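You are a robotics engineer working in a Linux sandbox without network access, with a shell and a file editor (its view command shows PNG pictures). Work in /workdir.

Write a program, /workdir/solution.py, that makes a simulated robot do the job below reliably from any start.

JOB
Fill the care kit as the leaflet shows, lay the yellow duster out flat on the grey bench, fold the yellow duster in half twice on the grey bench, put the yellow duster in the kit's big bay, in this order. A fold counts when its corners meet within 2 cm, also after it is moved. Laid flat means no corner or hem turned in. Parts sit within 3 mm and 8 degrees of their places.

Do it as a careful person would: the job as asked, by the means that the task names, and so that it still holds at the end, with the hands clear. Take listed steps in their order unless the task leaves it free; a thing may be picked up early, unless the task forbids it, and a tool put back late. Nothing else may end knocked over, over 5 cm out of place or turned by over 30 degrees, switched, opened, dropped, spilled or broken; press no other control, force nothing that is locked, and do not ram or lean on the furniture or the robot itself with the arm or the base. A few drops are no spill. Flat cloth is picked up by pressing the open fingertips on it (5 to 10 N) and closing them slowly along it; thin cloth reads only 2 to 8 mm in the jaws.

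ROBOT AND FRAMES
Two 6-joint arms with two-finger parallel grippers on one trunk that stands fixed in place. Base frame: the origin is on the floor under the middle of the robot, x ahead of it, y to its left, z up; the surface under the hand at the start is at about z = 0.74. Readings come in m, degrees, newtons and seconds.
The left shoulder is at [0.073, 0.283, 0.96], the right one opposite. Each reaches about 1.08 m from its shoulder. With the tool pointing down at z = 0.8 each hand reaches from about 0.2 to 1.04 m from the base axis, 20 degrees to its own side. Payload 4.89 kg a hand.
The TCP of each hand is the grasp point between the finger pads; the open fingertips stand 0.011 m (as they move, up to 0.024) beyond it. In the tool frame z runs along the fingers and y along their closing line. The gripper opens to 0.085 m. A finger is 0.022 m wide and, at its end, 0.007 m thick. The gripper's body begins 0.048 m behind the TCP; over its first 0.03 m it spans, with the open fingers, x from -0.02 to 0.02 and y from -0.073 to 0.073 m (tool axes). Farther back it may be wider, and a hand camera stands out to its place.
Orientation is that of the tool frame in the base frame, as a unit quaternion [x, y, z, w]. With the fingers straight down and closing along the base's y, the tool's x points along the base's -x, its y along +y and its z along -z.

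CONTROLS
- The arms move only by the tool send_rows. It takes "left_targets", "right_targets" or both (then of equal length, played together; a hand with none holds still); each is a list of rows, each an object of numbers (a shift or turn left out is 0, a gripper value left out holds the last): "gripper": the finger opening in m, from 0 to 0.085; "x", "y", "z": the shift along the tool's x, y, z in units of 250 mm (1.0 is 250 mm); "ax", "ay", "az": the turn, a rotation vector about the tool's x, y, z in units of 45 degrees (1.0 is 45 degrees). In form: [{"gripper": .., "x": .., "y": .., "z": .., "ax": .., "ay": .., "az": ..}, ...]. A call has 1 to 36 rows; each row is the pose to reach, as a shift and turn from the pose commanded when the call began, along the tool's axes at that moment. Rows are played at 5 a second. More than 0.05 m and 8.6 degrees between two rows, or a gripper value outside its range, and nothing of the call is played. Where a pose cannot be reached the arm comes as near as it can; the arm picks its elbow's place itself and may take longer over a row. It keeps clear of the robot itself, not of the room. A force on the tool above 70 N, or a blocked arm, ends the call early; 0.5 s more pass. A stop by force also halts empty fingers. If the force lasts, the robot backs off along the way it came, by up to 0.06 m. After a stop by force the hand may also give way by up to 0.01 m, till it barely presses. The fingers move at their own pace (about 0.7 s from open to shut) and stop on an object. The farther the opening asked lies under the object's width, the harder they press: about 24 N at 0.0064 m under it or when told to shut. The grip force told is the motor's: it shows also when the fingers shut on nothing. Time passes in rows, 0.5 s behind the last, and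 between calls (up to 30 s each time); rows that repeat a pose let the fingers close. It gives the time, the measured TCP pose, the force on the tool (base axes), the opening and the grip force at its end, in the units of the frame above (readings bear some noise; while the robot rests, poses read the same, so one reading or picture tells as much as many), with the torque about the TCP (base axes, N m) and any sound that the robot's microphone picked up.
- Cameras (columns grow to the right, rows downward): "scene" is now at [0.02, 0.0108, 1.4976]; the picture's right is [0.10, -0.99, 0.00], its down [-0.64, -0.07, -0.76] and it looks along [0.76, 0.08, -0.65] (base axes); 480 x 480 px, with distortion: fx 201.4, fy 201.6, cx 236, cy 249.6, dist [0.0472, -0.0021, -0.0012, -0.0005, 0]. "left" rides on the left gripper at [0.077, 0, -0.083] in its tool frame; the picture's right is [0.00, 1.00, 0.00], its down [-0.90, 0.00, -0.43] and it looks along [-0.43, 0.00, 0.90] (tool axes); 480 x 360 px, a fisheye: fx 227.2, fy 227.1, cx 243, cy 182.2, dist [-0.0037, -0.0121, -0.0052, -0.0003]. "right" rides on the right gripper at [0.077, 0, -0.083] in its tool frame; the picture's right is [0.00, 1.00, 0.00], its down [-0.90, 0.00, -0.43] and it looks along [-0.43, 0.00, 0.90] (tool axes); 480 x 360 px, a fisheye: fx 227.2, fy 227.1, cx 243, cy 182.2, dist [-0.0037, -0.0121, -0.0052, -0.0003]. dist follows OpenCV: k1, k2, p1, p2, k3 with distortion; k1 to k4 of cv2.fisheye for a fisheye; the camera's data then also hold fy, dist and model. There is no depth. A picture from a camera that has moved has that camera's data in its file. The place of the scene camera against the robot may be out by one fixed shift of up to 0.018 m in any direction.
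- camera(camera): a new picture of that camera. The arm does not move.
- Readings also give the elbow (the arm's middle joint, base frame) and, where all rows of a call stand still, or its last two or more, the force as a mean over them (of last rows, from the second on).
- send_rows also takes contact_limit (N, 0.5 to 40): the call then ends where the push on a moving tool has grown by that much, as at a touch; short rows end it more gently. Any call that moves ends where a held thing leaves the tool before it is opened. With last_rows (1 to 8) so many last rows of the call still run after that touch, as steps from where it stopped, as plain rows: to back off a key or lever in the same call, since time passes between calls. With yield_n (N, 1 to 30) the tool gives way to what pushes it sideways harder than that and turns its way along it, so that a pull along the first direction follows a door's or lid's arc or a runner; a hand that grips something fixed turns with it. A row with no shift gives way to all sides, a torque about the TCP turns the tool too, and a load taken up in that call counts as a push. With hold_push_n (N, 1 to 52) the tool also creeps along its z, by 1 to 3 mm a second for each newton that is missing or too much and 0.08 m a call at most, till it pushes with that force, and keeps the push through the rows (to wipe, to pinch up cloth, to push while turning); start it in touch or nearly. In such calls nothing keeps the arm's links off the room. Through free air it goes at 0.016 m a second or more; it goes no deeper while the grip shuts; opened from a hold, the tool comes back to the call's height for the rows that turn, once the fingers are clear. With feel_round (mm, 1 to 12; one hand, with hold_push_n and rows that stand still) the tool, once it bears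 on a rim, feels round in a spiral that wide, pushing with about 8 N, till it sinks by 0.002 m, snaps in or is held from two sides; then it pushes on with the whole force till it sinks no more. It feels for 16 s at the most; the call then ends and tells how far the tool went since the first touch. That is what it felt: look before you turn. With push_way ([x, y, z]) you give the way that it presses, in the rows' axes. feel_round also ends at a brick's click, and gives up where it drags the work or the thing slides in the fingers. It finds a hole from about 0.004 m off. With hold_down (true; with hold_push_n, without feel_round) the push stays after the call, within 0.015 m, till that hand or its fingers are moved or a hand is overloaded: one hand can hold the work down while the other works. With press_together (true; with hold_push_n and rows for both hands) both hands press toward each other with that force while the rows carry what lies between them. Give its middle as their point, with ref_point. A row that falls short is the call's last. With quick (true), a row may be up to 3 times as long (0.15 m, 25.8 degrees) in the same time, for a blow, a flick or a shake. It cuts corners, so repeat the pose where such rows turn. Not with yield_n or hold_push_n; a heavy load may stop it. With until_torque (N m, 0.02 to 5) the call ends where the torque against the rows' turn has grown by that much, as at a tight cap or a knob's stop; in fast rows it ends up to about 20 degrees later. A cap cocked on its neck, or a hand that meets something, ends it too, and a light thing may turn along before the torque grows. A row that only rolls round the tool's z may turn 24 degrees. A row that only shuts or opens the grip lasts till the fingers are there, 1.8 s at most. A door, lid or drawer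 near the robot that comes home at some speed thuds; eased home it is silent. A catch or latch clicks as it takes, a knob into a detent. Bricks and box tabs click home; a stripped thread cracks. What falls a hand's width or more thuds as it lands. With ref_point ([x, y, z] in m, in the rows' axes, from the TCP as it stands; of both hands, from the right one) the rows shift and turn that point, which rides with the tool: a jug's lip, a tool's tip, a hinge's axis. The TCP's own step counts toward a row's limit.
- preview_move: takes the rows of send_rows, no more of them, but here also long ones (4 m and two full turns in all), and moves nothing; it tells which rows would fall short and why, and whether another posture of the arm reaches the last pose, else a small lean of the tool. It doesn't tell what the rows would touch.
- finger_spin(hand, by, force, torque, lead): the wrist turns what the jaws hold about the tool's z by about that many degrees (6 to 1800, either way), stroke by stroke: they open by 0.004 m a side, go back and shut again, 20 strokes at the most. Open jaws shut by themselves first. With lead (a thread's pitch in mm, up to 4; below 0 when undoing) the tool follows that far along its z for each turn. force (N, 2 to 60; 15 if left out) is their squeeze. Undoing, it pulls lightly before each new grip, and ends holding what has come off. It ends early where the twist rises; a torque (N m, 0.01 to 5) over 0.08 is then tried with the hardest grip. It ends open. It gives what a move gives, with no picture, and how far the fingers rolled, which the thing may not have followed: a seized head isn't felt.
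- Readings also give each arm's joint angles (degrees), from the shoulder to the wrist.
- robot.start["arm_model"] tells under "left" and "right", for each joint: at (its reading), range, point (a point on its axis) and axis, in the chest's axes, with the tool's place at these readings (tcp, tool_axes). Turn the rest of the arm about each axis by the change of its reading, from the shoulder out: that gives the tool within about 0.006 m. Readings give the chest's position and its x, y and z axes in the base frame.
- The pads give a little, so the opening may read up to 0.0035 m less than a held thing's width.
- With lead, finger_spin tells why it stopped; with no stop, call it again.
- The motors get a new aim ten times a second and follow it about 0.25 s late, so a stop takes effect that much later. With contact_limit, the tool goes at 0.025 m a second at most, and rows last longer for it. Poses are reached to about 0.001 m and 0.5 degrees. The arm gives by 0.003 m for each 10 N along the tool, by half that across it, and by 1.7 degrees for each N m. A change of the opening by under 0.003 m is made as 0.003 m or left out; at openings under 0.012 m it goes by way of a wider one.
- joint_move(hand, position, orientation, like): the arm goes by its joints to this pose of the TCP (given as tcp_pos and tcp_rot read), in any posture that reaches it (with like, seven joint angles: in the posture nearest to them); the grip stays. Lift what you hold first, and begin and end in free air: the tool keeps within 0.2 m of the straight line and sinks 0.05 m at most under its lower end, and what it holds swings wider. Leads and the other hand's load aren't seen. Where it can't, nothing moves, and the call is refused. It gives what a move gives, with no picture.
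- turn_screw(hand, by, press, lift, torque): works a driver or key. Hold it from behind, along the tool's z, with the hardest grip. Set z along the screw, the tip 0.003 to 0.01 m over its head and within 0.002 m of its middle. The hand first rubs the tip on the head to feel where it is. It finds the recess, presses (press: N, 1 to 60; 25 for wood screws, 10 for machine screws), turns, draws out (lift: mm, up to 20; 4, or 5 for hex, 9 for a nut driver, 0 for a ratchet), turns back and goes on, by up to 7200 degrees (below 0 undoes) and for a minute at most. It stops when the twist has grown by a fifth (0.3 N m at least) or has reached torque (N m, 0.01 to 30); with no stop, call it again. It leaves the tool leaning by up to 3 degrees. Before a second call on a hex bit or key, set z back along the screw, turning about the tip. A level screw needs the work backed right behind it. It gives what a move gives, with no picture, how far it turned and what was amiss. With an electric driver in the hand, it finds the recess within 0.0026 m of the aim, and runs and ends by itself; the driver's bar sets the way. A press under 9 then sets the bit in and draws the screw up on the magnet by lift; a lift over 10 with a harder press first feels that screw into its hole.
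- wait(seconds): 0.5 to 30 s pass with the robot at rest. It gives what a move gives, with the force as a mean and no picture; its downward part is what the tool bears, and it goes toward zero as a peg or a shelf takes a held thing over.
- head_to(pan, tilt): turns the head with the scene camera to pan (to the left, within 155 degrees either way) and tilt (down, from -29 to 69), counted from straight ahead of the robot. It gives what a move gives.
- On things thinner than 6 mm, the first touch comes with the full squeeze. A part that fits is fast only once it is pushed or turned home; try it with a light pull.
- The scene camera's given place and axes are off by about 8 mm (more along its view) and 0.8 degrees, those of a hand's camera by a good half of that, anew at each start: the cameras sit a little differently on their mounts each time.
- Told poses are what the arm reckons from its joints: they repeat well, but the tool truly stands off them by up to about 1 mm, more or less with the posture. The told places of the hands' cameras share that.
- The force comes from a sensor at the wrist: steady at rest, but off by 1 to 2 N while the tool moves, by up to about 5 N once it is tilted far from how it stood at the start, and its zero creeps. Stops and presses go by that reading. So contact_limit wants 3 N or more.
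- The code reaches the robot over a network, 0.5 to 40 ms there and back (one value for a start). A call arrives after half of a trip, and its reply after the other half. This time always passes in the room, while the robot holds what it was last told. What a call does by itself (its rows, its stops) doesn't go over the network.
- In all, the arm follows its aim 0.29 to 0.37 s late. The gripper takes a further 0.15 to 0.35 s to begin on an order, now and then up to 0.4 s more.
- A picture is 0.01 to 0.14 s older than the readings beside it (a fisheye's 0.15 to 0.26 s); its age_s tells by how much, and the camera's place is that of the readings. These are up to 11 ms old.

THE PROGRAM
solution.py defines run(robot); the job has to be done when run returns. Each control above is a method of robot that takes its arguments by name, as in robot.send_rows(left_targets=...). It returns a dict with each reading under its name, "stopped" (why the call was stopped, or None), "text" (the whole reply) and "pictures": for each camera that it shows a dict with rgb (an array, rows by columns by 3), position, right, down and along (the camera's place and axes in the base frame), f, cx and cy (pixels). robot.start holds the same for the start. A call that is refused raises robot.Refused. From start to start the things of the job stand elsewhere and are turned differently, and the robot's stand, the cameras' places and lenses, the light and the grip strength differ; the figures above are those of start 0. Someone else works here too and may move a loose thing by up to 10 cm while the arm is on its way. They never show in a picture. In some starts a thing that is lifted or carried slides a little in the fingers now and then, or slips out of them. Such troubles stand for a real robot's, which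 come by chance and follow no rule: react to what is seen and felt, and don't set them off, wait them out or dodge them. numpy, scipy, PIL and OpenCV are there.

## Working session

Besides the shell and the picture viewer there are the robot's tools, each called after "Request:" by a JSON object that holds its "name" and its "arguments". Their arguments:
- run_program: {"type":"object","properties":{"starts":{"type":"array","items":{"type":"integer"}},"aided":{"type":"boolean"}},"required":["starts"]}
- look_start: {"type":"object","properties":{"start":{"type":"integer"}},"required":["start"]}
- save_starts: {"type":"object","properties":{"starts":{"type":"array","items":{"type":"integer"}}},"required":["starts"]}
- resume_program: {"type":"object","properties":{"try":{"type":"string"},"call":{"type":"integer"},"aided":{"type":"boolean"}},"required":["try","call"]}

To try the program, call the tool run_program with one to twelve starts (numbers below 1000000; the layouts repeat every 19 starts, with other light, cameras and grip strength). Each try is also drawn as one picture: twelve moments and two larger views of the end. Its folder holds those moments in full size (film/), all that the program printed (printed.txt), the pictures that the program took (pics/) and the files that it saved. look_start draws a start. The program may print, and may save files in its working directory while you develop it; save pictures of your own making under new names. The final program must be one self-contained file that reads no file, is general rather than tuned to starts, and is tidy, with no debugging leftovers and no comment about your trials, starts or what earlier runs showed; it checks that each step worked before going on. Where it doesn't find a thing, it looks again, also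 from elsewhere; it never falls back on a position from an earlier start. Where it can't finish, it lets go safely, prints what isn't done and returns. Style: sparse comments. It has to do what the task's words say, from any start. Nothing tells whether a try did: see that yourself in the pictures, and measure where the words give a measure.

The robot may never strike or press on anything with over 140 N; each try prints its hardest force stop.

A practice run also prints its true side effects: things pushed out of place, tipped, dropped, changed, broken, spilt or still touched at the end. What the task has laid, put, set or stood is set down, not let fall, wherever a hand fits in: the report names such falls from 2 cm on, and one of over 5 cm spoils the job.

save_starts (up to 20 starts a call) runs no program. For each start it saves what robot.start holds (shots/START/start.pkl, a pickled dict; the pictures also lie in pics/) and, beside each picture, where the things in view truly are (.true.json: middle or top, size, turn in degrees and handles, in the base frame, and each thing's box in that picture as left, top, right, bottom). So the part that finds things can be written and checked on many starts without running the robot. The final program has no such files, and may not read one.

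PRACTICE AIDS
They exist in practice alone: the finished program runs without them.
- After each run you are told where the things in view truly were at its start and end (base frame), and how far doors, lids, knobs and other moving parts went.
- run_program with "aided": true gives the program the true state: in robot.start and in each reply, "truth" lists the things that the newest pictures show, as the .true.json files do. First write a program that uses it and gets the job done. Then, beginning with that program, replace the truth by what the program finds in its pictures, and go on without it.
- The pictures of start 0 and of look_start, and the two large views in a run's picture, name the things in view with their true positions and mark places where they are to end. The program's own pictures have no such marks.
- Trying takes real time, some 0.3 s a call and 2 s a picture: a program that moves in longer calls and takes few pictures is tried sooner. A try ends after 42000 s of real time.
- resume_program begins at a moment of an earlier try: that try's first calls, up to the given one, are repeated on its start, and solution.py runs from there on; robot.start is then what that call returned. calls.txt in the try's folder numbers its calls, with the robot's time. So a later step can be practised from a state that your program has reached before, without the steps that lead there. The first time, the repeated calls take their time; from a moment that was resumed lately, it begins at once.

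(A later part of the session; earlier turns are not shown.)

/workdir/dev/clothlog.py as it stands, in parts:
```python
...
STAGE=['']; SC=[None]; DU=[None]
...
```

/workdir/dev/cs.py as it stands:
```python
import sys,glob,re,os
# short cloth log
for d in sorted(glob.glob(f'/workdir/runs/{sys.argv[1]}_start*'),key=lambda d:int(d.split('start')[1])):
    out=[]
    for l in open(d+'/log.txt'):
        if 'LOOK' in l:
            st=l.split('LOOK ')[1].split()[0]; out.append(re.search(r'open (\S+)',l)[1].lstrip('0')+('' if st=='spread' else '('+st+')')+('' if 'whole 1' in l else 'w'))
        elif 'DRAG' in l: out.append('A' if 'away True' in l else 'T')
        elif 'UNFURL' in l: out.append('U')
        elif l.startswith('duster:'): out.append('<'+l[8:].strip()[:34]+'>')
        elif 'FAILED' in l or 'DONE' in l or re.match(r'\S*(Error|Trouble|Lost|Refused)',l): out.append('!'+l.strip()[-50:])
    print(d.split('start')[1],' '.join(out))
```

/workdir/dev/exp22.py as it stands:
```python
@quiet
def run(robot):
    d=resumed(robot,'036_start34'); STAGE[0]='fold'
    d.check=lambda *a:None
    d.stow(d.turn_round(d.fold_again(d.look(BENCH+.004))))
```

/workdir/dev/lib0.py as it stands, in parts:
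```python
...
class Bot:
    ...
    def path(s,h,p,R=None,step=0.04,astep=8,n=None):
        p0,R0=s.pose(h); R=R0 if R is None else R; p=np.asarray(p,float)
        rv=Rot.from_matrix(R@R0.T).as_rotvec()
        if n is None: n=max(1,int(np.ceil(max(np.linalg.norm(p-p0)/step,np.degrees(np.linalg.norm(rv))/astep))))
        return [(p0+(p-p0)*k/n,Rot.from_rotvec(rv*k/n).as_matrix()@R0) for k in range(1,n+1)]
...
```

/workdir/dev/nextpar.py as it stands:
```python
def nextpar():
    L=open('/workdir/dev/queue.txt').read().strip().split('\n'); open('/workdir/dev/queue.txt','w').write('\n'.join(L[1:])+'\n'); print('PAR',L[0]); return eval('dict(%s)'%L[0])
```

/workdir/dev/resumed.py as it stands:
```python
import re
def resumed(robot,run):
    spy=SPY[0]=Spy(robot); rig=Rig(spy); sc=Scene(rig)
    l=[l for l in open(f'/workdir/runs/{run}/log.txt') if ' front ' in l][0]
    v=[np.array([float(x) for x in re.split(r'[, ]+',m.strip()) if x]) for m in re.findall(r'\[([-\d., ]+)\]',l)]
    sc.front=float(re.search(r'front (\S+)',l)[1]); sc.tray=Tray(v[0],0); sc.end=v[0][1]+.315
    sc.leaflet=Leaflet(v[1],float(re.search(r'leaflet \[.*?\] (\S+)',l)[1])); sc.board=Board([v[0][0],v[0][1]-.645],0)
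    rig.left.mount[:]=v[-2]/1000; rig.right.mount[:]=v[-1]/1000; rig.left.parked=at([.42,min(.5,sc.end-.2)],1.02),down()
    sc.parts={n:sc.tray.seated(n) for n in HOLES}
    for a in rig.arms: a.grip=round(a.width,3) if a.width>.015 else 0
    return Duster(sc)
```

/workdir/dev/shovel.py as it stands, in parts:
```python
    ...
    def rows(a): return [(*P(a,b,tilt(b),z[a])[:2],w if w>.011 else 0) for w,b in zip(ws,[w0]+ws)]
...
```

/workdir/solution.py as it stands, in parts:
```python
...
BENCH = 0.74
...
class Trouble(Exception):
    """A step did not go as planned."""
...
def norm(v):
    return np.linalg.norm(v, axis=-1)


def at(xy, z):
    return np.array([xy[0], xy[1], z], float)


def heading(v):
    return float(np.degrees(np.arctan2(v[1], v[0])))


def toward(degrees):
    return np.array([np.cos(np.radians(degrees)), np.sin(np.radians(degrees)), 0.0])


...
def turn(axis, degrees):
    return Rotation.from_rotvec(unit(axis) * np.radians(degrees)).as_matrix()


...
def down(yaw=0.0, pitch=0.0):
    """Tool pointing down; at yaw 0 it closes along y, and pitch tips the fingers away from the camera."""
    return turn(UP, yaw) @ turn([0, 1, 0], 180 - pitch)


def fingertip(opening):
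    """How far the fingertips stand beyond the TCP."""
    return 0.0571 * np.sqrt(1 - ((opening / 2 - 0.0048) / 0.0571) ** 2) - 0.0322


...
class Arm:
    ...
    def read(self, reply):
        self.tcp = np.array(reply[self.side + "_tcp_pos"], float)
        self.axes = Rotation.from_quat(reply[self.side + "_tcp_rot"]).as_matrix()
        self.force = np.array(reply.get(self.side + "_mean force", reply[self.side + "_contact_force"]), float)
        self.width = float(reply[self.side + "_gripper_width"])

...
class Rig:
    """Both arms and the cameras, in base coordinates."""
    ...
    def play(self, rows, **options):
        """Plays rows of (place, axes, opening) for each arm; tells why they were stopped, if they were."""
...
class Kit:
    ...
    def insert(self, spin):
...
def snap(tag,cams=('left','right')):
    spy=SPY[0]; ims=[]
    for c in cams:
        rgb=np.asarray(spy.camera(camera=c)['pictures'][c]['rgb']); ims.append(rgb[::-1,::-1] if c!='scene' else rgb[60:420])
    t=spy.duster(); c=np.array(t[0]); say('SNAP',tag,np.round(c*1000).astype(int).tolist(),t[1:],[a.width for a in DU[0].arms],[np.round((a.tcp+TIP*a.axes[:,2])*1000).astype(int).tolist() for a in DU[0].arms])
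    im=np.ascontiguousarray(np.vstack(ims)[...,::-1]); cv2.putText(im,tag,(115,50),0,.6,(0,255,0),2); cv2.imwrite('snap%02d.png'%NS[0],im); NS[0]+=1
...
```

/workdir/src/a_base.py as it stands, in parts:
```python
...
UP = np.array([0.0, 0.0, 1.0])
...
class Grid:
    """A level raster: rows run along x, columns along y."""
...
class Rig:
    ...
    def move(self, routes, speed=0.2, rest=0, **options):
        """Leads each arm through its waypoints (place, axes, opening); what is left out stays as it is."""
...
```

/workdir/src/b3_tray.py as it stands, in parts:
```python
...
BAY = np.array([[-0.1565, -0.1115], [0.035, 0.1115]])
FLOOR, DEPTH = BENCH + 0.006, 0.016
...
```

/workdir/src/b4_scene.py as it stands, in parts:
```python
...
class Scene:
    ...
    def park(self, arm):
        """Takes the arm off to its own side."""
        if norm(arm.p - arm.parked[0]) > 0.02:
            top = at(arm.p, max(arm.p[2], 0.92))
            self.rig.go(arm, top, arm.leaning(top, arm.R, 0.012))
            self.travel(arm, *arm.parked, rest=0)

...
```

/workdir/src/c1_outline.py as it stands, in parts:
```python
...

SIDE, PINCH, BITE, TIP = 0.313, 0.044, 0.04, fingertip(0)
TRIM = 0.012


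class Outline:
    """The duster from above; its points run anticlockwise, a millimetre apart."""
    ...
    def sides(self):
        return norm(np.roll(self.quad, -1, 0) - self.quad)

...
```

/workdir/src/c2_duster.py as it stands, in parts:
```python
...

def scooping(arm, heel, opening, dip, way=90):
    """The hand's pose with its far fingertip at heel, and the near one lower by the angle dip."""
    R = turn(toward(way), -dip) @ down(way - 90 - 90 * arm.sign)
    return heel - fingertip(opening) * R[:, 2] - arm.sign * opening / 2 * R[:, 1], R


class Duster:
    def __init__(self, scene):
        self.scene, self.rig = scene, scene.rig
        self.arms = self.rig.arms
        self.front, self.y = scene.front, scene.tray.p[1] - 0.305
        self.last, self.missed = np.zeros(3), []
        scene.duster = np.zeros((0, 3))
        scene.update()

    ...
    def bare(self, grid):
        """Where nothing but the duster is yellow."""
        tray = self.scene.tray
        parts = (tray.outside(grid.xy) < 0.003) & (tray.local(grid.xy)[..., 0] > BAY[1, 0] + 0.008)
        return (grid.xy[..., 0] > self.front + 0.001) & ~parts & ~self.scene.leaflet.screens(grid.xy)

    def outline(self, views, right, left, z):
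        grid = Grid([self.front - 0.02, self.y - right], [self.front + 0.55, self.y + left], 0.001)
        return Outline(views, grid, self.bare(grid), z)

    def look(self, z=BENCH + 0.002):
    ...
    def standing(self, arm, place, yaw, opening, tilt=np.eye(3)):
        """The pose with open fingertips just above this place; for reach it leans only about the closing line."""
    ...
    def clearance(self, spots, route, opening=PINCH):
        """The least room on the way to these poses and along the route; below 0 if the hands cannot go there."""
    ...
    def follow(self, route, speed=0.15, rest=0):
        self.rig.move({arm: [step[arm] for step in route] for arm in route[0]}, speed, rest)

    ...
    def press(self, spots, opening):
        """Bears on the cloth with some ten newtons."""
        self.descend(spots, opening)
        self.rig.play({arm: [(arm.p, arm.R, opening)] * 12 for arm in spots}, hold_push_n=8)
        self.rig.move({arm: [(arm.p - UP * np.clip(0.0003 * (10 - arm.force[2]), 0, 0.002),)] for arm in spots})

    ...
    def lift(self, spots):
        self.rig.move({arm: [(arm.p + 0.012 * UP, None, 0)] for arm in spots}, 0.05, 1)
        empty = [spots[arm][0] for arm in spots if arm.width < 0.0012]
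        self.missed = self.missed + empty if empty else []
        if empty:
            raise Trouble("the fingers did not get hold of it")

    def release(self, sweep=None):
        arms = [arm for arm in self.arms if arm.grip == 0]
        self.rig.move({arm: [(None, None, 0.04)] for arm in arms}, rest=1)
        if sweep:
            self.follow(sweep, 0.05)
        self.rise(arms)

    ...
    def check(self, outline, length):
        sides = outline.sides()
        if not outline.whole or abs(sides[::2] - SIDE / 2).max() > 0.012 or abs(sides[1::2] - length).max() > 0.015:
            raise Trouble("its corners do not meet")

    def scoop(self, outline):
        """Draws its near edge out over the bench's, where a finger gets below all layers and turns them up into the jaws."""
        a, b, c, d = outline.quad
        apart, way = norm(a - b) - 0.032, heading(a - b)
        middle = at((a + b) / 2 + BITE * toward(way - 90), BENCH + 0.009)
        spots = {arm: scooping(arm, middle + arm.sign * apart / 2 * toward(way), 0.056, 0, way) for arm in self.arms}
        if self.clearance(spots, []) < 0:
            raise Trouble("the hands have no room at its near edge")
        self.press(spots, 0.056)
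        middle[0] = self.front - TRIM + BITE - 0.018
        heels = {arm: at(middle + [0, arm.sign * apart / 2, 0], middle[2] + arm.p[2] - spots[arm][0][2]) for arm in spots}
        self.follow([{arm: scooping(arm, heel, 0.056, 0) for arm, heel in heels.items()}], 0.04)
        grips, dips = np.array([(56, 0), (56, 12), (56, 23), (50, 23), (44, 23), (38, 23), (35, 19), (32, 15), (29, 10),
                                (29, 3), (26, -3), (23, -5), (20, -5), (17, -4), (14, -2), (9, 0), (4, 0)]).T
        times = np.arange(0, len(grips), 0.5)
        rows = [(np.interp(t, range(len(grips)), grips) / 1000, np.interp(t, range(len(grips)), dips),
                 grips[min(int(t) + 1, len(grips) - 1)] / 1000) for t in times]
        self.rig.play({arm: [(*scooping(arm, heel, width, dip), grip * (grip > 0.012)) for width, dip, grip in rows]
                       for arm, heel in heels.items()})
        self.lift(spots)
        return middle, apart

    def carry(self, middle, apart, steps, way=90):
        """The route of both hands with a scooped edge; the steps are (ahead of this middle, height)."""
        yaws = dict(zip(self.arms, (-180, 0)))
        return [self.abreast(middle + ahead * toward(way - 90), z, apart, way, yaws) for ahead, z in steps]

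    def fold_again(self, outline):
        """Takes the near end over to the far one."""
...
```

```bash
cd /workdir; tail -22 runs/036_start34/log.txt | cut -c1-260; echo; cat runs/037_start34/log.txt | cut -c1-260; echo; cat runs/038_start34/log.txt | cut -c1-260; echo; cat runs/047_start34/log.txt | cut -c1-260;  echo; cat runs/049_start34/log.txt | cut -c1-260
```

```text
[69 177s 654r] DRAG away True apart 0.279 [0, 0] ['yaw -270 lean 0', 'yaw -270 lean 0']
[72 196s 708r]   pinch z [0.7654 0.7658] [0.0032, 0.0041] [[0.1, 0.8, 6.7], [0.2, -0.1, 6.9]]
   [75] send_rows: stop stopped in row 1 (right hand): the force on the tool changed[[0.4658, 0.2712, 1.1317], [0.4674, -0.0125, 1.1333]]
[79 213s 793r]   release apart 0.276 [0.0024, 0.0024]
[80 218s 815r]   pinch z [0.7628 0.7634] [0.0449, 0.044] [[-1.0, -1.7, 4.4], [-1.9, 1.5, 3.8]]
[84 226s 825r] LOOK spread area 0.98 open 0.95 whole 0 sides [313.3, 323.4, 318.8, 284.8] flaw [16.4, 7.8] true [311.0, 307.3, 297.2, 317.0, 427.8, 443.4] top 0.757
[84 226s 825r] DRAG away False apart 0.286 [-180, 0] ['yaw -90 lean 0', 'yaw 90 lean 0']
[87 238s 852r]   pinch z [0.7657 0.7657] [0.0024, 0.0024] [[-0.8, 0.4, 6.8], [-0.0, -0.4, 6.4]]
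   [90] send_rows: stop stopped in row 1 (left hand): the force on the tool changed [[0.7048, 0.2749, 1.0976], [0.7042, -0.018, 1.0961]]
[94 252s 916r]   release apart 0.283 [0.0024, 0.0024]
[95 257s 937r]   pinch z [0.7634 0.7633] [0.044, 0.0449] [[0.8, -3.4, 5.7], [1.3, 3.0, 4.6]]
[99 261s 943r] LOOK spread area 1.01 open 1.0 whole 1 sides [318.8, 307.0, 317.9, 315.1] flaw [5.3, 5.9] true [303.3, 312.1, 307.5, 316.0, 430.7, 445.3] top 0.751
[102 273s 971r]   pinch z [0.7653 0.7657] [0.0024, 0.0024] [[-1.0, 0.5, 6.7], [-0.2, -0.4, 6.4]]
[105 283s 1021r]   release apart 0.283 [0.0024, 0.0024]
[111 292s 1036r] LOOK fold area 0.51 open 0.51 whole 1 sides [160.8, 313.2, 158.6, 317.2] flaw [7.0, 10.2] true [316.0, 5.7, 311.0, 9.1, 312.1, 315.0] top 0.756
[114 303s 1074r]   pinch z [0.7663 0.7675] [0.0053, 0.0077] [[1.8, -0.6, 8.4], [2.5, -0.8, 9.2]]
[116 309s 1117r]   release apart 0.127 [0.0041, 0.0041]
[122 318s 1141r] LOOK fold_again area 0.27 open 0.27 whole 1 sides [166.5, 158.9, 162.9, 158.4] flaw [5.7, 7.8] true [21.2, 6.7, 17.0, 9.5, 14.5, 23.1] top 0.759
[125 330s 1192r]   pinch z [0.7677 0.7666] [0.0121, 0.0041] [[2.0, -2.5, 6.4], [1.5, 2.3, 5.5]]
[128 342s 1268r]   release apart 0.135 [0.0109, 0.0036]
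[135 358s 1294r] LOOK stow area 0.30 open 0.3 whole 0 sides [236.5, 213.0, 137.0, 167.8] flaw [27.8, 65.5] true [33.3, 128.9, 34.7, 120.9, 117.1, 133.7] top 0.782
[135 358s 1294r] ALL DONE

[3 320s 4r] LOOK  area 0.27 open 0.27 whole 1 sides [165.9, 158.6, 163.0, 158.5] flaw [5.5, 7.3] true [21.2, 6.7, 17.0, 9.5, 14.5, 23.1] top 0.759
[7 326s 10r] SNAP before [[428.0, 105.0, 741.0], [441.0, 100.0, 757.0], [437.0, 102.0, 752.0], [428.0, 114.0, 744.0]] (0.27, 0.759) [0.0512, 0.0508]
[8 331s 48r]   pinch z [0.7677 0.7666] [0.0044, 0.0041] [[1.4, -1.7, 6.0], [2.0, 1.9, 6.5]]
[10 331s 49r] SNAP ploughed [[421.0, 104.0, 741.0], [441.0, 102.0, 759.0], [430.0, 101.0, 752.0], [421.0, 113.0, 744.0]] (0.23, 0.77) [0.0044, 0.0041]
[14 334s 71r] SNAP step0 [[424.0, 102.0, 741.0], [443.0, 101.0, 750.0], [434.0, 97.0, 751.0], [424.0, 111.0, 744.0]] (0.18, 0.84) [0.0041, 0.0036]
[17 336s 85r] SNAP step1 [[495.0, 114.0, 783.0], [464.0, 103.0, 818.0], [474.0, 95.0, 801.0], [478.0, 119.0, 790.0]] (0.08, 0.95) [0.0041, 0.0036]
[20 340s 115r] SNAP step2 [[378.0, 517.0, 780.0], [349.0, 506.0, 822.0], [361.0, 499.0, 803.0], [360.0, 527.0, 792.0]] (0.08, 0.948) [0.0041, 0.0036]
[23 342s 126r] SNAP step3 [[374.0, 517.0, 701.0], [348.0, 506.0, 742.0], [358.0, 498.0, 723.0], [356.0, 527.0, 713.0]] (0.08, 0.868) [0.0041, 0.0036]
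[26 344s 141r] SNAP step0 [[381.0, 519.0, 729.0], [401.0, 506.0, 750.0], [389.0, 498.0, 746.0], [385.0, 531.0, 740.0]] (0.19, 0.849) [0.0041, 0.0036]
[29 346s 159r] SNAP step1 [[432.0, 517.0, 764.0], [457.0, 503.0, 766.0], [449.0, 495.0, 771.0], [442.0, 529.0, 769.0]] (0.23, 0.799) [0.0041, 0.0036]
[32 347s 171r] SNAP step2 [[449.0, 518.0, 757.0], [472.0, 503.0, 762.0], [460.0, 495.0, 758.0], [454.0, 528.0, 754.0]] (0.24, 0.782) [0.0041, 0.0041]
[32 347s 171r]   release apart 0.135 [0.0041, 0.0041]
[39 364s 206r] LOOK stow area 0.27 open 0.28 whole 1 sides [172.2, 166.3, 157.7, 162.8] flaw [11.1, 13.3] true [28.9, 16.4, 33.6, 12.4, 24.2, 33.4] top 0.78

[3 320s 3r] LOOK  area 0.27 open 0.27 whole 1 sides [165.8, 158.5, 163.0, 158.4] flaw [5.5, 7.2] true [21.2, 6.7, 17.0, 9.5, 14.5, 23.1] top 0.759
[3 320s 3r] room 0.01615727573549083
[6 332s 41r]   pinch z [0.7711 0.7674] [0.0048, 0.0036] [[-0.9, 1.8, 11.4], [0.1, 1.7, 6.8]]
[9 333s 53r] SNAP ploughed [[434.0, 98.0, 741.0], [466.0, 101.0, 774.0], [466.0, 102.0, 771.0], [466.0, 110.0, 769.0]] (0.24, 0.779) [0.0032, 0.0032]
[13 337s 77r] SNAP step1 [[492.0, -23.0, 775.0], [539.0, 100.0, 925.0], [538.0, 101.0, 922.0], [538.0, 109.0, 921.0]] (0.09, 0.931) [0.0032, 0.0032]
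[18 344s 127r] SNAP step4 [[574.0, 382.0, 747.0], [624.0, 505.0, 883.0], [624.0, 506.0, 880.0], [623.0, 515.0, 878.0]] (0.14, 0.888) [0.0032, 0.0032]
[22 348s 149r] SNAP step6 [[570.0, 384.0, 747.0], [508.0, 506.0, 789.0], [508.0, 506.0, 786.0], [507.0, 515.0, 785.0]] (0.22, 0.791) [0.0032, 0.0032]
[25 349s 157r] SNAP step7 [[566.0, 383.0, 747.0], [500.0, 506.0, 776.0], [499.0, 507.0, 773.0], [498.0, 515.0, 772.0]] (0.22, 0.782) [0.0032, 0.0036]
[28 352s 172r] SNAP opened [[566.0, 383.0, 747.0], [481.0, 497.0, 772.0], [481.0, 499.0, 770.0], [480.0, 508.0, 768.0]] (0.24, 0.772) [0.0405, 0.0405]
[31 353s 177r] SNAP risen [[566.0, 383.0, 747.0], [474.0, 500.0, 760.0], [469.0, 500.0, 750.0], [469.0, 512.0, 748.0]] (0.25, 0.77) [0.0405, 0.0405]
Traceback (most recent call last):
  File "/workdir/dev/dbg.py", line 7, in run
    try: f(robot)
         ~^^^^^^^
  File "solution.py", line 1901, in run
    stow2(d,d.look(BENCH+.007),0.04,FLIP)
    ~~~~~^^^^^^^^^^^^^^^^^^^^^^^^^^^^^^^^
  File "solution.py", line 1896, in stow2
    views = self.scene.views(self.rig.left, [(tray.place((-0.04, 0), 0), 0, 0.16)]); snap('end',('left','scene'))
                                                                                     ~~~~^^^^^^^^^^^^^^^^^^^^^^^^
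  File "solution.py", line 1866, in snap
    rgb=np.asarray(spy.camera(camera=c)['pictures'][c]['rgb']); ims.append(rgb[::-1,::-1] if c!='scene' else rgb[60:420])
                   ~~~~~~~~~~^^^^^^^^^^
  File "/workdir/dev/dbg.py", line 22, in g
    s._up(r); c=kw['camera']; s.log.append((s.n,c,r.get('truth'),getattr(s,'last',s.start)[c+'_gripper_width']))
                                                                 ~~~~~~~~~~~~~~~~~~~~~~~~~^^^^^^^^^^^^^^^^^^^^
KeyError: 'scene_gripper_width'

PAR feel=1,film=1
   [3] send_rows: stop stopped in row 3 (left hand): the force on the tool changed [[0.3754, 0.2207, 0.7557]]
[4 325s 6r] face at 0.38980000000000004 0.405 [-0.81  0.13  0.61]
[9 330s 12r] LOOK  area 0.27 open 0.27 whole 1 sides [166.6, 159.0, 161.9, 158.0] flaw [6.3, 8.3] true [21.2, 6.7, 17.0, 9.5, 14.5, 23.1] top 0.759
[12 339s 34r]   pinch z [0.7634 0.762 ] [0.0568, 0.0564] [[-0.6, 0.8, 3.8], [0.5, -0.9, 4.0]]
[12 339s 34r] inner z [3.4, 2.0]
[16 343s 62r] SNAP tilted [[387.0, 103.0, 741.0], [405.0, 99.0, 759.0], [397.0, 100.0, 752.0], [387.0, 112.0, 745.0]] (0.27, 0.759) [0.0568, 0.0568]
[19 347s 90r] SNAP w38 t24 [[387.0, 103.0, 742.0], [404.0, 99.0, 759.0], [396.0, 100.0, 751.0], [386.0, 112.0, 746.0]] (0.27, 0.76) [0.0381, 0.0381]
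       [-1.9  2.4  7.3] [ 1.1 -0.7  4.4]
[22 348s 102r] SNAP w32 t16 [[392.0, 103.0, 751.0], [404.0, 99.0, 760.0], [396.0, 100.0, 752.0], [391.0, 112.0, 754.0]] (0.26, 0.76) [0.0316, 0.0313]
       [-2.4  1.7  4.9] [-0.1 -0.1  5.1]
[25 350s 114r] SNAP w29 t4 [[398.0, 103.0, 756.0], [405.0, 99.0, 761.0], [402.0, 100.0, 758.0], [399.0, 111.0, 760.0]] (0.25, 0.761) [0.0287, 0.0287]
       [-0.6  0.8  7.2] [0.3 0.2 6.7]
[28 351s 126r] SNAP w23 t-5 [[409.0, 103.0, 760.0], [415.0, 99.0, 765.0], [413.0, 100.0, 762.0], [411.0, 111.0, 763.0]] (0.25, 0.765) [0.0224, 0.0224]
       [-1.6  0.1  8.3] [-0.4 -0.9  7.6]
[32 356s 166r] SNAP licked [[423.0, 103.0, 768.0], [426.0, 99.0, 775.0], [425.0, 100.0, 771.0], [424.0, 111.0, 772.0]] (0.22, 0.775) [0.0041, 0.0041]

[3 294s 4r] LOOK fold area 0.51 open 0.51 whole 1 sides [161.0, 313.4, 158.2, 317.3] flaw [6.0, 9.0] true [316.0, 5.7, 311.0, 9.1, 312.1, 315.0] top 0.756 
      CORNERS [[420, 101, 741], [736, 105, 741], [732, 109, 741], [421, 110, 742]] quad [[419, 113], [422, -48], [736, -42], [737, 116]]
[6 302s 24r]   pinch z [0.7611 0.7605] [0.0568, 0.0568] [[0.1, 0.9, 5.9], [0.6, -1.0, 6.0]]
[12 315s 85r] SNAP scooped [[412, 101, 749], [690, 102, 741], [685, 106, 741], [412, 108, 783]] (0.44, 0.783) [0.0027, 0.0116] [[412, 98, 750], [412, -31, 748]]
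[15 318s 103r] LOOK fold_again area 0.12 open 0.3 whole 0 sides [153.2, 79.7, 147.2, 78.8] flaw [3.3, 2.8] true [186.1, 6.5, 200.4, 33.7, 181.3, 205.0] top 0.869 
      CORNERS [[530, 101, 836], [690, 102, 741], [685, 106, 742], [530, 108, 869]] quad [[610, 112], [610, -42], [690, -43], [689, 104]]
[18 322s 123r] SNAP laid [[649, 98, 751], [691, 102, 743], [687, 103, 755], [649, 104, 785]] (0.26, 0.785) [0.0032, 0.0116] [[650, 94, 752], [650, -35, 749]]
[18 322s 123r]   release apart 0.129 [0.0032, 0.0116]
[24 330s 144r] LOOK fold_again area 0.26 open 0.26 whole 1 sides [165.7, 158.3, 160.8, 155.5] flaw [3.1, 5.5] true [27.5, 4.4, 5.9, 26.4, 25.7, 4.9] top 0.762 
      CORNERS [[674, 98, 762], [691, 103, 741], [688, 106, 742], [693, 105, 745]] quad [[536, 117], [531, -49], [689, -53], [692, 107]]
[29 348s 169r]   pinch z [0.7571] [0.0763] [[-0.9, 1.2, 6.7]]
   [33] send_rows: stopped in row 2 (left hand): the held thing left the tool; the commanded pose is now the measured one
[33 359s 221r]   SHORT stopped in row 2 (left hand): the held thing left the tool; the commanded pose is now the measured one [('left', array([0.5238, 0.1295, 0.7926]), array([0.525 , 0.1296, 0.7961]), -72, np.float64(0.0))] gap 0.3676375743485191
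Traceback (most recent call last):
  File "/workdir/dev/dbg.py", line 7, in run
    try: f(robot)
         ~^^^^^^^
  File "solution.py", line 1921, in run
    d.stow(d.turn_round(d.fold_again(d.look(BENCH+.004))))
           ~~~~~~~~~~~~^^^^^^^^^^^^^^^^^^^^^^^^^^^^^^^^^^
  File "solution.py", line 1847, in g
    r=f(self,*a,**k)
  File "solution.py", line 1814, in turn_round
    self.rise([arm])
    ~~~~~~~~~^^^^^^^
  File "solution.py", line 1606, in rise
    self.rig.move({arm: [(arm.p + height * UP, arm.leaning(arm.p + height * UP, arm.R, 0.008))] for arm in arms}, 0.1)
    ~~~~~~~~~~~~~^^^^^^^^^^^^^^^^^^^^^^^^^^^^^^^^^^^^^^^^^^^^^^^^^^^^^^^^^^^^^^^^^^^^^^^^^^^^^^^^^^^^^^^^^^^^^^^^^^^^^
  File "solution.py", line 370, in move
    raise Trouble(stopped)
<run_path>.Trouble: stopped in row 2 (left hand): the held thing left the tool; the commanded pose is now the measured one
```

```bash
cd /workdir; sed -n '/def fold_again/,$p' dev/c2_plough_version.py; cat dev/dbg.py; python3 dev/cs.py 036
```

```text
    def fold_again(self, outline):
        """Takes the far end over to the near one."""
        a, b, c, d = outline.quad
        spots, opening, inward = self.plough(outline, 0.045, 3.5)
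        length, yaws = norm(a + b - c - d) / 2, dict(zip(self.arms, (-180, 0)))
        steps = ((0.08, 0.795), (0.16, 0.855), (length - 0.085, 0.79), (length - 0.058, 0.754), (length - 0.053, 0.749),
                 (length + 0.035, 0.749))
        route = [self.abreast((c + d) / 2 + s * inward, z, norm(d - c) - 0.032, heading(inward) - 90, yaws) for s, z in steps]
        if self.clearance(spots, route, opening) < 0:
            raise Trouble("the hands have no room for the second fold")
        self.gather(spots, opening, dict.fromkeys(spots, inward))
        self.follow(route[:-2], 0.1, 1)
        self.release(route[-2:])
        outline = self.look(BENCH + 0.007)
        self.check(outline, SIDE / 2)
        return outline

    def stow(self, outline):
        """Takes it by its last fold, and draws it into the bay over the near rim."""
        tray = self.scene.tray
        a, b, c, d = outline.quad
        spots, opening, inward = self.plough(outline, 0.04, 5)
        apart, yaws = norm(d - c) - 0.032, dict(zip(self.arms, (-180, 0)))
        lifted = [self.abreast((c + d) / 2 + s * inward, z, apart, heading(inward) - 90, yaws)
                  for s, z in ((0.06, 0.815), (0.1, 0.925))]
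        steps = (-0.07, 0.925), (-0.07, 0.845), (0.03, 0.825), (0.11, 0.775), (0.135, 0.758)
        routes = [lifted + [self.abreast(tray.place((BAY[0, 0] + s, 0), 0), z, apart, heading(tray.R[:, 1]), yaws,
                                         lean * (s < 0)) for s, z in steps] for lean in (0, 8, 16, 24)]
        rooms = [min(self.clearance(spots, route, opening), 0.008) for route in routes]
        if max(rooms) < 0:
            raise Trouble("the hands have no room to stow it")
        route = routes[np.argmax(rooms)]
        self.gather(spots, opening, dict.fromkeys(spots, inward))
        self.follow(route[:4], 0.12, 2)
        self.follow(route[4:], 0.08, 1)
        self.release()
        self.follow([route[2]])
        self.scene.park(self.rig.right)
        views = self.scene.views(self.rig.left, [(tray.place((-0.02, 0), 0), 0, 0.25)])
        return self.outline(views, 0, 0.5, FLOOR + 0.007)
import os,time,pickle,numpy as np,cv2
import sys,traceback
VERB=True
def quiet(f):
    def run(robot):
        sys.stdout=open('log.txt','w',buffering=1)
        try: f(robot)
        except Exception: traceback.print_exc(file=sys.stdout)
        sys.stdout=sys.__stdout__
    return run
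np.set_printoptions(precision=4,suppress=True,linewidth=200)
class Spy:
    def __init__(s,robot):
        s._r=robot; s.start=robot.start; s.Refused=robot.Refused; s.T={}; s.n=0; s.t=robot.start.get('time',0); s.t0=time.time(); s._up(robot.start); s.log=[]
    def _up(s,r):
        for t in r.get('truth') or []: s.T[t['name']]=t
    def __getattr__(s,k):
        f=getattr(s._r,k)
        def g(**kw):
            r=f(**kw); s.n+=1; s.t=r.get('time',s.t); s.reply=r
            if k=='camera':
                s._up(r); c=kw['camera']; s.log.append((s.n,c,r.get('truth'),getattr(s,'last',s.start).get(c+'_gripper_width')))
                pickle.dump(s.log,open('truthlog.pkl','wb'))
            else: s.last=r
            import re
            tx=' | '.join(l for l in r['text'].split('\n') if l.strip() and not re.match(r"(time|left_|right_|chest|head pan|(left|right) joints allow)",l))
            tx=re.sub(r'[^|]*as much as was asked[^|]*','',tx).strip(' |')
            if r.get('stopped') and not tx and VERB: tx='stop '+r['stopped'][:60]+str([r[a+'_tcp_pos'] for a in('left','right') if a+'_targets' in kw])
            if k!='camera' and tx: print(f'   [{s.n}] {k}:',tx[:330])
            return r
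        return g
    def say(s,*a): print(f'[{s.n} {s.t:.0f}s {time.time()-s.t0:.0f}r]',*a,flush=True)
    def duster(s):
        d=s.T.get('yellow duster')
        return (d['own_corners'],d['lies_open'],d['top_z']) if d else None
def startno(): return int(os.getcwd().split('start')[-1].split('_')[0])
def draw(name,view,grid,o=None,pts=(),z=0.743,true=None):
    im=np.ascontiguousarray(view.sample(view.rgb,grid.points(z)))
    px=lambda p:tuple(int(v) for v in ((np.asarray(p[:2])-grid.low)/grid.cell)[::-1])
    if o is not None: cv2.polylines(im,[np.array([px(c) for c in o.corners])],True,(0,0,255),1)
    for p,c in zip(pts,[(255,0,0),(0,160,0)]*4): cv2.circle(im,px(p),9,c,2)
    for p in (true if true is not None else []): cv2.drawMarker(im,px(p),(255,0,255),cv2.MARKER_CROSS,10,2)
    cv2.imwrite(name,im[::-1,::-1,::-1])
3 .19 A .43 T .46 A .98w A .86w T .96w A .93w A .88w A !<run_path>.Trouble: it does not come to lie flat
12 .2 A .68 T .81w A 1.0w T 1.0w A .97 T .92w A .95w T !<run_path>.Trouble: it does not come to lie flat
16 .19 A .56w T .89w A 1.0w T .85w A 1.0w A .99w T .9w A !<run_path>.Trouble: it does not come to lie flat
17 .21 A .47 A .99w T .84w A 1.0w A 1.0w A .9w T .96w A !<run_path>.Trouble: it does not come to lie flat
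19 .2 A .48w A .35w A .38w U .28 A .48w A .6w A .84w T !<run_path>.Trouble: it does not come to lie flat
25 .21 A <the fingers did not get hold of it> .24 A .47 T .75 A 1.0w T .97w A .92w T .97w A !<run_path>.Trouble: it does not come to lie flat
26 .23w A .33 A .43w A .43w A <the fingers did not get hold of it> .44w U .25 A .2 A .21 U !<run_path>.Trouble: it does not come to lie flat
34 .2 A .75w A .78 T 1.0w A .95w T 1.0 .51(fold) .27(fold_again) .3(stow)w ![135 358s 1294r] ALL DONE
35 .19 A .47w A .56w A <stopped in row 3 (right hand): the> .56w A .5w U .28 A .35w T .62 T !<run_path>.Trouble: it does not come to lie flat
36 .21 A .47 A .46 A .9 A .92w T .86w A .98w A .93w A !<run_path>.Trouble: it does not come to lie flat
37 .22 A .47w A .74 T .86 A .82w T .96w A 1.0w T 1.0w A !<run_path>.Trouble: it does not come to lie flat
41 .19 A .41w A <stopped in row 20 (left hand): the> .29 A .45w A .44w T .41 U .28 A .65 T !<run_path>.Trouble: it does not come to lie flat
```

```bash
cd /workdir; python3 - <<'E'
import re
s=open('src/c2_duster.py').read()
a=s.index('def scooping'); b=s.index('class Duster')
s=s[:a]+'''def scooping(arm, tip, opening, dip, way=90):
    """The hand's pose and opening with its near fingertip at this place, lower than the far one by the angle dip."""
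    R = turn(toward(way), -dip) @ down(way - 90 - 90 * arm.sign)
    return tip - fingertip(opening) * R[:, 2] + arm.sign * opening / 2 * R[:, 1], R, opening


'''+s[b:]
a=s.index('    def scoop(self'); b=s.index('    def carry(')
s=s[:a]+'''    def scoop(self, outline):
        """Draws its near edge out over the bench's, where the near fingers lift all layers into the jaws."""
        a, b, c, d = outline.quad
        apart, way = norm(a - b) - 0.032, heading(a - b)
        middle = at((a + b) / 2 - 0.016 * toward(way - 90), BENCH + 0.009)
        spots = {arm: scooping(arm, middle + arm.sign * apart / 2 * toward(way), 0.056, 0, way)[:2] for arm in self.arms}
        if self.clearance(spots, []) < 0:
            raise Trouble("the hands have no room at its near edge")
        self.press(spots, 0.056)
        edge = at([self.front - TRIM, middle[1]], BENCH)

        def step(ahead, high, opening, dip):
            return {arm: scooping(arm, edge + [ahead, arm.sign * apart / 2, high], opening, dip) for arm in self.arms}

        self.follow([{arm: (at(p, arm.p[2]), R) for arm, (p, R, _) in step(-0.016 - OVERHANG, 0, 0.056, 0).items()}], 0.04)
        self.follow([step(-0.016 - OVERHANG, 0.012, 0.056, 0)], 0.05)
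        steps = [step(x / 1000, z / 1000, w / 1000, dip) for a, b in zip(SCOOP, SCOOP[1:])
                 for x, z, w, dip in np.linspace(a, b, 5)[1:]]
        self.rig.play({arm: [step[arm] for step in steps] for arm in self.arms})
        self.lift(spots)
        return edge, apart

'''+s[b:]
open('src/c2_duster.py','w').write(s)
s=open('src/c1_outline.py').read()
s=s.replace('TRIM = 0.012\n','''TRIM, OVERHANG = 0.012, 0.014
SCOOP = [(-30, 12, 56, 0), (-24, -5, 80, 14), (-10, -24, 80, 25), (-4, -20, 80, 25), (-3, -10, 70, 25), (-2, 0, 55, 25),
         (3, 5, 38, 25), (6, 6, 19, 25), (8, 6, 0, 25)]
''')
open('src/c1_outline.py','w').write(s)
E
cat > dev/exp23.py <<'E'
from nextpar import nextpar
@quiet
def run(robot):
    global SCOOP,OVERHANG
    P=nextpar(); d=resumed(robot,'036_start34'); STAGE[0]='fold'
    SCOOP=P.get('t',SCOOP); OVERHANG=P.get('v',OVERHANG)
    if P.get('film'):
        pl=Rig.play
        def p3(s,rows,**o):
            n=len(rows[s.left])
            if n==4*(len(SCOOP)-1) and not o:
                for k in range(0,n,4):
                    pl(s,{a:r[k:k+4] for a,r in rows.items()})
                    if k>=4: snap('k%d'%(k//4+1)); print('      ',s.left.force,s.right.force)
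            else: return pl(s,rows,**o)
        Rig.play=p3
    m,apart=d.scoop(d.look(BENCH+P.get('z',.004)))
    d.follow(d.carry(m,apart,[(.03,.795),(.09,.85)]),.08,1); snap('up')
E
cd dev; ./mk.sh kitlog.py clothlog.py resumed.py snaphooks.py exp23.py; printf 'film=1\nfilm=1,z=.007\n' > queue.txt; python3 - <<'E'
import sys; sys.path.insert(0,'/workdir')
import numpy as np
exec(open('/workdir/solution.py').read().split('import sys; sys.path')[0])
class A: pass
for sg in 1,-1:
    a=A(); a.sign=sg; p,R,w=scooping(a,np.zeros(3),.056,25); print(p.round(3),R.round(2).T)
E
```

```text
[0.017 0.    0.03 ] [[-0.    1.   -0.  ]
 [ 0.91  0.    0.42]
 [ 0.42 -0.   -0.91]]
[ 0.017 -0.     0.03 ] [[-0.   -1.   -0.  ]
 [-0.91  0.   -0.42]
 [ 0.42  0.   -0.91]]
```

Request:
{"name": "resume_program", "arguments": {"try": "036_start34", "call": 109, "aided": true}}

```text
start 34: the program ran to its end; ended at 322 s after 37 calls; force stops 0; side effects: duster is still touched; picture: runs/050_start34/film.png
truly, at the start (base frame, m): green wax tin middle [0.665, -0.286, 0.766], turned 21.0 degrees; red wax tin middle [0.477, -0.132, 0.766], turned -179.0 degrees; oil bottle middle [0.82, -0.216, 0.757], turned 90.0 degrees; cream filler stick middle [0.5, -0.277, 0.783], turned -90.0 degrees; orange filler stick middle [0.52, -0.223, 0.783], turned -90.0 degrees; brown filler stick middle [0.605, -0.153, 0.783], turned -90.0 degrees; black filler stick middle [0.595, -0.215, 0.783], turned -90.0 degrees; round wax brush middle [0.745, -0.151, 0.788], turned -141.0 degrees; yellow duster middle [0.579, 0.161, 0.761], its own corners [[0.636, 0.185, 0.741], [0.66, 0.102, 0.741], [0.574, 0.181, 0.803], [0.603, 0.251, 0.741]], 20% lying open; grey bench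 top [0.745, 0.11, 0.74], turned -90.0 degrees; kit's big bay top [0.544, 0.435, 0.746], turned -90.0 degrees; care kit tray middle [0.605, 0.435, 0.751], turned -90.0 degrees; polish parts board middle [0.605, -0.215, 0.744], turned -90.0 degrees
truly, at the end (base frame, m): green wax tin middle [0.665, -0.286, 0.766], turned 21.0 degrees; red wax tin middle [0.477, -0.132, 0.766], turned -179.0 degrees; oil bottle middle [0.82, -0.216, 0.757], turned 90.0 degrees; cream filler stick middle [0.5, -0.277, 0.783], turned -90.0 degrees; orange filler stick middle [0.52, -0.223, 0.783], turned -90.0 degrees; brown filler stick middle [0.605, -0.153, 0.783], turned -90.0 degrees; black filler stick middle [0.595, -0.215, 0.783], turned -90.0 degrees; round wax brush middle [0.745, -0.151, 0.788], turned -141.0 degrees; yellow duster middle [0.553, 0.031, 0.769], its own corners [[0.483, 0.101, 0.864], [0.691, 0.101, 0.741], [0.686, 0.105, 0.741], [0.484, 0.108, 0.867]], 35% lying open; grey bench top [0.745, 0.11, 0.74], turned -90.0 degrees; kit's big bay top [0.544, 0.435, 0.746], turned -90.0 degrees; polish parts board middle [0.605, -0.215, 0.744], turned -90.0 degrees; care kit tray middle [0.605, 0.435, 0.751], turned -90.0 degrees; care kit leaflet middle [0.932, 0.093, 0.873], turned -82.0 degrees
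```

Request:
{"name": "resume_program", "arguments": {"try": "036_start34", "call": 120, "aided": true}}

```text
start 34: the program ran to its end; ended at 351 s after 37 calls; force stops 0; side effects: duster is still touched; picture: runs/051_start34/film.png
truly, at the start (base frame, m): green wax tin middle [0.665, -0.286, 0.766], turned 21.0 degrees; red wax tin middle [0.477, -0.132, 0.766], turned -179.0 degrees; oil bottle middle [0.82, -0.216, 0.757], turned 90.0 degrees; cream filler stick middle [0.5, -0.277, 0.783], turned -90.0 degrees; orange filler stick middle [0.52, -0.223, 0.783], turned -90.0 degrees; brown filler stick middle [0.605, -0.153, 0.783], turned -90.0 degrees; black filler stick middle [0.595, -0.215, 0.783], turned -90.0 degrees; round wax brush middle [0.745, -0.151, 0.788], turned -141.0 degrees; yellow duster middle [0.579, 0.161, 0.761], its own corners [[0.636, 0.185, 0.741], [0.66, 0.102, 0.741], [0.574, 0.181, 0.803], [0.603, 0.251, 0.741]], 20% lying open; grey bench top [0.745, 0.11, 0.74], turned -90.0 degrees; kit's big bay top [0.544, 0.435, 0.746], turned -90.0 degrees; care kit tray middle [0.605, 0.435, 0.751], turned -90.0 degrees; polish parts board middle [0.605, -0.215, 0.744], turned -90.0 degrees
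truly, at the end (base frame, m): green wax tin middle [0.665, -0.286, 0.766], turned 21.0 degrees; red wax tin middle [0.477, -0.132, 0.766], turned -179.0 degrees; oil bottle middle [0.82, -0.216, 0.757], turned 90.0 degrees; cream filler stick middle [0.5, -0.277, 0.783], turned -90.0 degrees; orange filler stick middle [0.52, -0.223, 0.783], turned -90.0 degrees; brown filler stick middle [0.605, -0.153, 0.783], turned -90.0 degrees; black filler stick middle [0.595, -0.215, 0.783], turned -90.0 degrees; round wax brush middle [0.745, -0.151, 0.788], turned -141.0 degrees; yellow duster middle [0.496, 0.036, 0.795], its own corners [[0.481, 0.104, 0.864], [0.484, 0.102, 0.864], [0.483, 0.102, 0.864], [0.483, 0.112, 0.869]], 13% lying open; grey bench top [0.745, 0.11, 0.74], turned -90.0 degrees; kit's big bay top [0.544, 0.435, 0.746], turned -90.0 degrees; polish parts board middle [0.605, -0.215, 0.744], turned -90.0 degrees; care kit tray middle [0.605, 0.435, 0.751], turned -90.0 degrees; care kit leaflet middle [0.932, 0.093, 0.873], turned -82.0 degrees
```

```bash
cd /workdir; cut -c1-230 runs/050_start34/log.txt; cut -c1-230 runs/051_start34/log.txt
```

```text
PAR film=1
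[3 294s 4r] LOOK fold area 0.51 open 0.51 whole 1 sides [161.3, 313.9, 158.9, 317.1] flaw [6.2, 9.1] true [316.0, 5.7, 311.0, 9.1, 312.1, 315.0] top 0.756 
      CORNERS [[420, 101, 741], [736, 105, 741], [732, 109, 741], [421, 110, 742]] quad [[420, 113], [422, -48], [736, -43], [737, 116]]
[6 302s 21r]   pinch z [0.761 0.761] [0.0568, 0.0564] [[0.0, 0.9, 6.0], [0.8, -0.8, 6.0]]
[13 309s 47r] SNAP k2 [[381, 101, 735], [696, 105, 741], [692, 109, 741], [380, 110, 741]] (0.49, 0.755) [0.0804, 0.0801] [[422, 97, 720], [423, -32, 719]]
       [-0.6  1.8  1.4] [ 1.7  0.  -0.8]
[16 310s 54r] SNAP k3 [[381, 100, 735], [696, 105, 741], [692, 109, 741], [380, 110, 740]] (0.49, 0.755) [0.0804, 0.0801] [[429, 97, 723], [429, -32, 723]]
       [-0.5  2.3  1.2] [ 1.5 -0.4 -1.1]
[19 312s 61r] SNAP k4 [[382, 101, 745], [696, 105, 741], [692, 109, 741], [382, 109, 746]] (0.49, 0.759) [0.0704, 0.07] [[424, 97, 735], [424, -32, 734]]
       [-0.4  1.6  0.6] [ 1.5 -0.2 -1.9]
[22 314s 68r] SNAP k5 [[384, 100, 753], [696, 105, 741], [692, 109, 741], [383, 108, 757]] (0.5, 0.765) [0.0556, 0.0556] [[417, 97, 745], [416, -32, 744]]
       [-0.1  1.5  0.6] [ 2.  -0.1 -1.9]
[25 315s 74r] SNAP k6 [[389, 100, 759], [696, 105, 741], [692, 109, 741], [388, 107, 762]] (0.49, 0.766) [0.0381, 0.0384] [[412, 97, 750], [413, -32, 748]]
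       [-0.6  2.   1.3] [ 1.9 -0.6 -1.3]
[28 316s 82r] SNAP k7 [[392, 100, 760], [696, 105, 741], [692, 109, 741], [391, 107, 763]] (0.49, 0.767) [0.0192, 0.0192] [[406, 97, 748], [407, -32, 747]]
       [-0.6  1.7  1. ] [ 2.  -0.7 -0.8]
[31 318s 91r] SNAP k8 [[393, 100, 760], [694, 103, 741], [689, 107, 741], [392, 107, 764]] (0.49, 0.768) [0.0027, 0.0027] [[400, 97, 746], [402, -31, 747]]
       [0.8 1.8 4.5] [ 4.2 -0.4  8.2]
[34 319s 101r] SNAP scooped [[393, 100, 771], [691, 101, 741], [686, 105, 741], [392, 107, 775]] (0.49, 0.776) [0.0024, 0.0024] [[400, 97, 756], [400, -32, 755]]
[37 322s 121r] SNAP up [[483, 101, 864], [691, 101, 741], [686, 105, 741], [484, 108, 867]] (0.35, 0.869) [0.0024, 0.0024] [[483, 97, 847], [483, -32, 846]]
PAR film=1,z=.007
[3 320s 3r] LOOK fold area 0.27 open 0.27 whole 1 sides [165.8, 158.5, 163.0, 158.4] flaw [5.5, 7.2] true [21.2, 6.7, 17.0, 9.5, 14.5, 23.1] top 0.759 
      CORNERS [[428, 105, 741], [441, 100, 757], [437, 102, 752], [428, 114, 744]] quad [[427, 114], [421, -52], [579, -52], [586, 110]]
[6 329s 25r]   pinch z [0.7629 0.7613] [0.0568, 0.0571] [[0.3, 1.4, 6.0], [1.2, -1.0, 5.9]]
[13 336s 58r] SNAP k2 [[381, 106, 733], [393, 102, 759], [388, 103, 752], [378, 115, 743]] (0.27, 0.76) [0.0804, 0.0801] [[422, 99, 720], [422, -36, 719]]
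       [-0.3  1.5  1. ] [ 1.3 -0.1 -0.5]
[16 338s 67r] SNAP k3 [[381, 107, 733], [394, 102, 759], [388, 103, 753], [378, 115, 743]] (0.27, 0.76) [0.0804, 0.0801] [[428, 99, 724], [428, -35, 723]]
       [-0.9  1.7  1.2] [ 1.1 -0.7 -1.3]
[19 340s 78r] SNAP k4 [[383, 106, 742], [394, 101, 759], [389, 103, 753], [381, 115, 747]] (0.26, 0.76) [0.0695, 0.07] [[423, 99, 734], [423, -35, 734]]
       [-0.7  1.8  0.8] [ 2.2 -0.3 -1.1]
[22 341s 86r] SNAP k5 [[384, 105, 752], [395, 101, 760], [389, 102, 755], [382, 113, 756]] (0.26, 0.76) [0.0553, 0.0547] [[416, 98, 745], [415, -36, 744]]
       [-0.6  2.2  1.2] [ 1.8  0.  -1.4]
[25 343s 94r] SNAP k6 [[388, 105, 758], [395, 101, 761], [392, 102, 759], [387, 112, 763]] (0.26, 0.764) [0.0381, 0.0384] [[412, 99, 749], [412, -35, 748]]
       [-0.6  1.7  0.8] [ 1.9 -0.2 -1.8]
[28 344s 103r] SNAP k7 [[391, 104, 761], [396, 101, 763], [395, 101, 762], [390, 112, 765]] (0.26, 0.766) [0.0189, 0.0192] [[406, 99, 748], [405, -35, 747]]
       [0.1 1.8 0.8] [ 1.9 -0.2 -0.8]
[31 346s 123r] SNAP k8 [[391, 103, 761], [394, 101, 763], [393, 101, 761], [390, 111, 765]] (0.25, 0.765) [0.006, 0.0068] [[400, 98, 746], [399, -35, 745]]
       [1.8 2.6 6.8] [3.6 0.2 3.4]
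[34 348s 143r] SNAP scooped [[391, 104, 771], [393, 101, 772], [393, 102, 771], [390, 111, 775]] (0.24, 0.775) [0.0041, 0.0041] [[399, 98, 755], [399, -35, 755]]
[37 351s 169r] SNAP up [[481, 104, 864], [484, 102, 864], [483, 102, 864], [483, 112, 869]] (0.13, 0.87) [0.0041, 0.0041] [[482, 99, 846], [482, -35, 846]]
```

```bash
cd /workdir; python3 - <<'E'
s=open('src/c2_duster.py').read()
a=s.index('    def fold_again(')
s=s[:a]+'''    def fold_again(self, outline):
        """Takes the near end over to the far one."""
        edge, apart = self.scoop(outline)
        length = outline.sides()[1::2].mean() - OVERHANG
        self.follow(self.carry(edge, apart, [(0.05, 0.8), (0.14, 0.855)]), 0.08, 2)
        grid = Grid(edge + [length - 0.08, -0.13, 0], edge + [length + 0.03, 0.13, 0], 0.001)
        _, _, c, d = Outline([self.rig.look(arm) for arm in self.arms], grid, self.bare(grid), BENCH + 0.003).quad
        if abs(norm(d - c) - SIDE / 2) > 0.02:
            raise Trouble("its far end does not lie flat")
        route = self.carry((c + d) / 2, apart, [(-BITE - 0.035, 0.8), (-BITE - 0.004, 0.76), (-BITE, 0.749),
                                                (0.012 - BITE, 0.754), (0.035 - BITE, 0.775)], heading(d - c))
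        self.follow(route[:3], 0.06, 1)
        self.release(route[3:])
        outline = self.look(BENCH + 0.007)
        self.check(outline, SIDE / 2)
        return outline

    def turn_round(self, outline):
        """Presses on its middle and swings it round, so that the open edge comes to the front."""
        a, b, c, d = outline.quad
        arm, yaw = self.rig.left, heading(a + d - b - c)
        self.scene.park(self.rig.right)
        spots = {arm: self.standing(arm, outline.middle, yaw, 0.075)}
        if self.clearance(spots, [], 0.075) < 0:
            raise Trouble("the hand has no room to turn it")
        self.press(spots, 0.075)
        place = at([self.front + 0.12, self.y], arm.p[2])
        self.rig.move({arm: [(place,), (place, down(0)), (place, down(-90))]}, 0.05, 1)
        self.rig.play({arm: [(place + k * 0.008 * UP, arm.R, arm.grip) for k in range(1, 7)]})
        outline = self.look(BENCH + 0.007)
        self.check(outline, SIDE / 2)
        return outline

    def stow(self, outline):
        """Takes it by its open edge, and lays it into the bay from the far side."""
        tray = self.scene.tray
        edge, apart = self.scoop(outline)
        self.follow(self.carry(edge, apart, [(0.045, 0.82), (0.12, 0.92)]), 0.08)
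        route = self.carry(tray.place((BAY[0, 0], 0), 0), apart, [
            (0.12, 0.92), (0.178, 0.905), (0.172, 0.875), (0.09, 0.82), (0.048, 0.778), (0.038, 0.758),
            (0.03, 0.767), (0.012, 0.8)], heading(tray.R[:, 1]))
        self.follow(route[:2], 0.1, 2)
        self.follow(route[2:6], 0.06, 1)
        self.release(route[6:])
        self.follow([route[0]])
        self.scene.park(self.rig.right)
        views = self.scene.views(self.rig.left, [(tray.place((-0.02, 0), 0), 0, 0.25)])
        return self.outline(views, 0, 0.5, FLOOR + 0.007)
'''
open('src/c2_duster.py','w').write(s)
s=open('src/c1_outline.py').read()
s=s.replace('0.313, 0.044, 0.04,','0.313, 0.044, 0.018,').replace('(6, 6, 19, 25), (8, 6, 0, 25)','(6, 7, 19, 25), (8, 8, 0, 25)')
open('src/c1_outline.py','w').write(s)
E
cd dev; ./mk.sh kitlog.py clothlog.py resumed.py snaphooks.py exp22.py; grep -n "BAY\|FLOOR\|HOLES =" ../src/b3_tray.py ../src/b2_parts.py | head
```

```text
../src/b3_tray.py:6:HOLES = {"cream stick": (0.133, 0.096, 0.0143), "orange stick": (0.133, 0.051, 0.0139),
../src/b3_tray.py:10:BAY = np.array([[-0.1565, -0.1115], [0.035, 0.1115]])
../src/b3_tray.py:11:FLOOR, DEPTH = BENCH + 0.006, 0.016
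../src/b3_tray.py:96:    top, half, yaws = FLOOR + DEPTH, np.array([0.165, 0.12]), range(-180, 180, 3)
../src/b3_tray.py:100:        lines = [(self.points, self.tangents), rectangle(*BAY)]
../src/b3_tray.py:106:        return super().solid(points) & ~((xy > BAY[0]) & (xy < BAY[1])).all(-1)
../src/b3_tray.py:110:        part = Part(name, self.place(HOLES[name], FLOOR))
```

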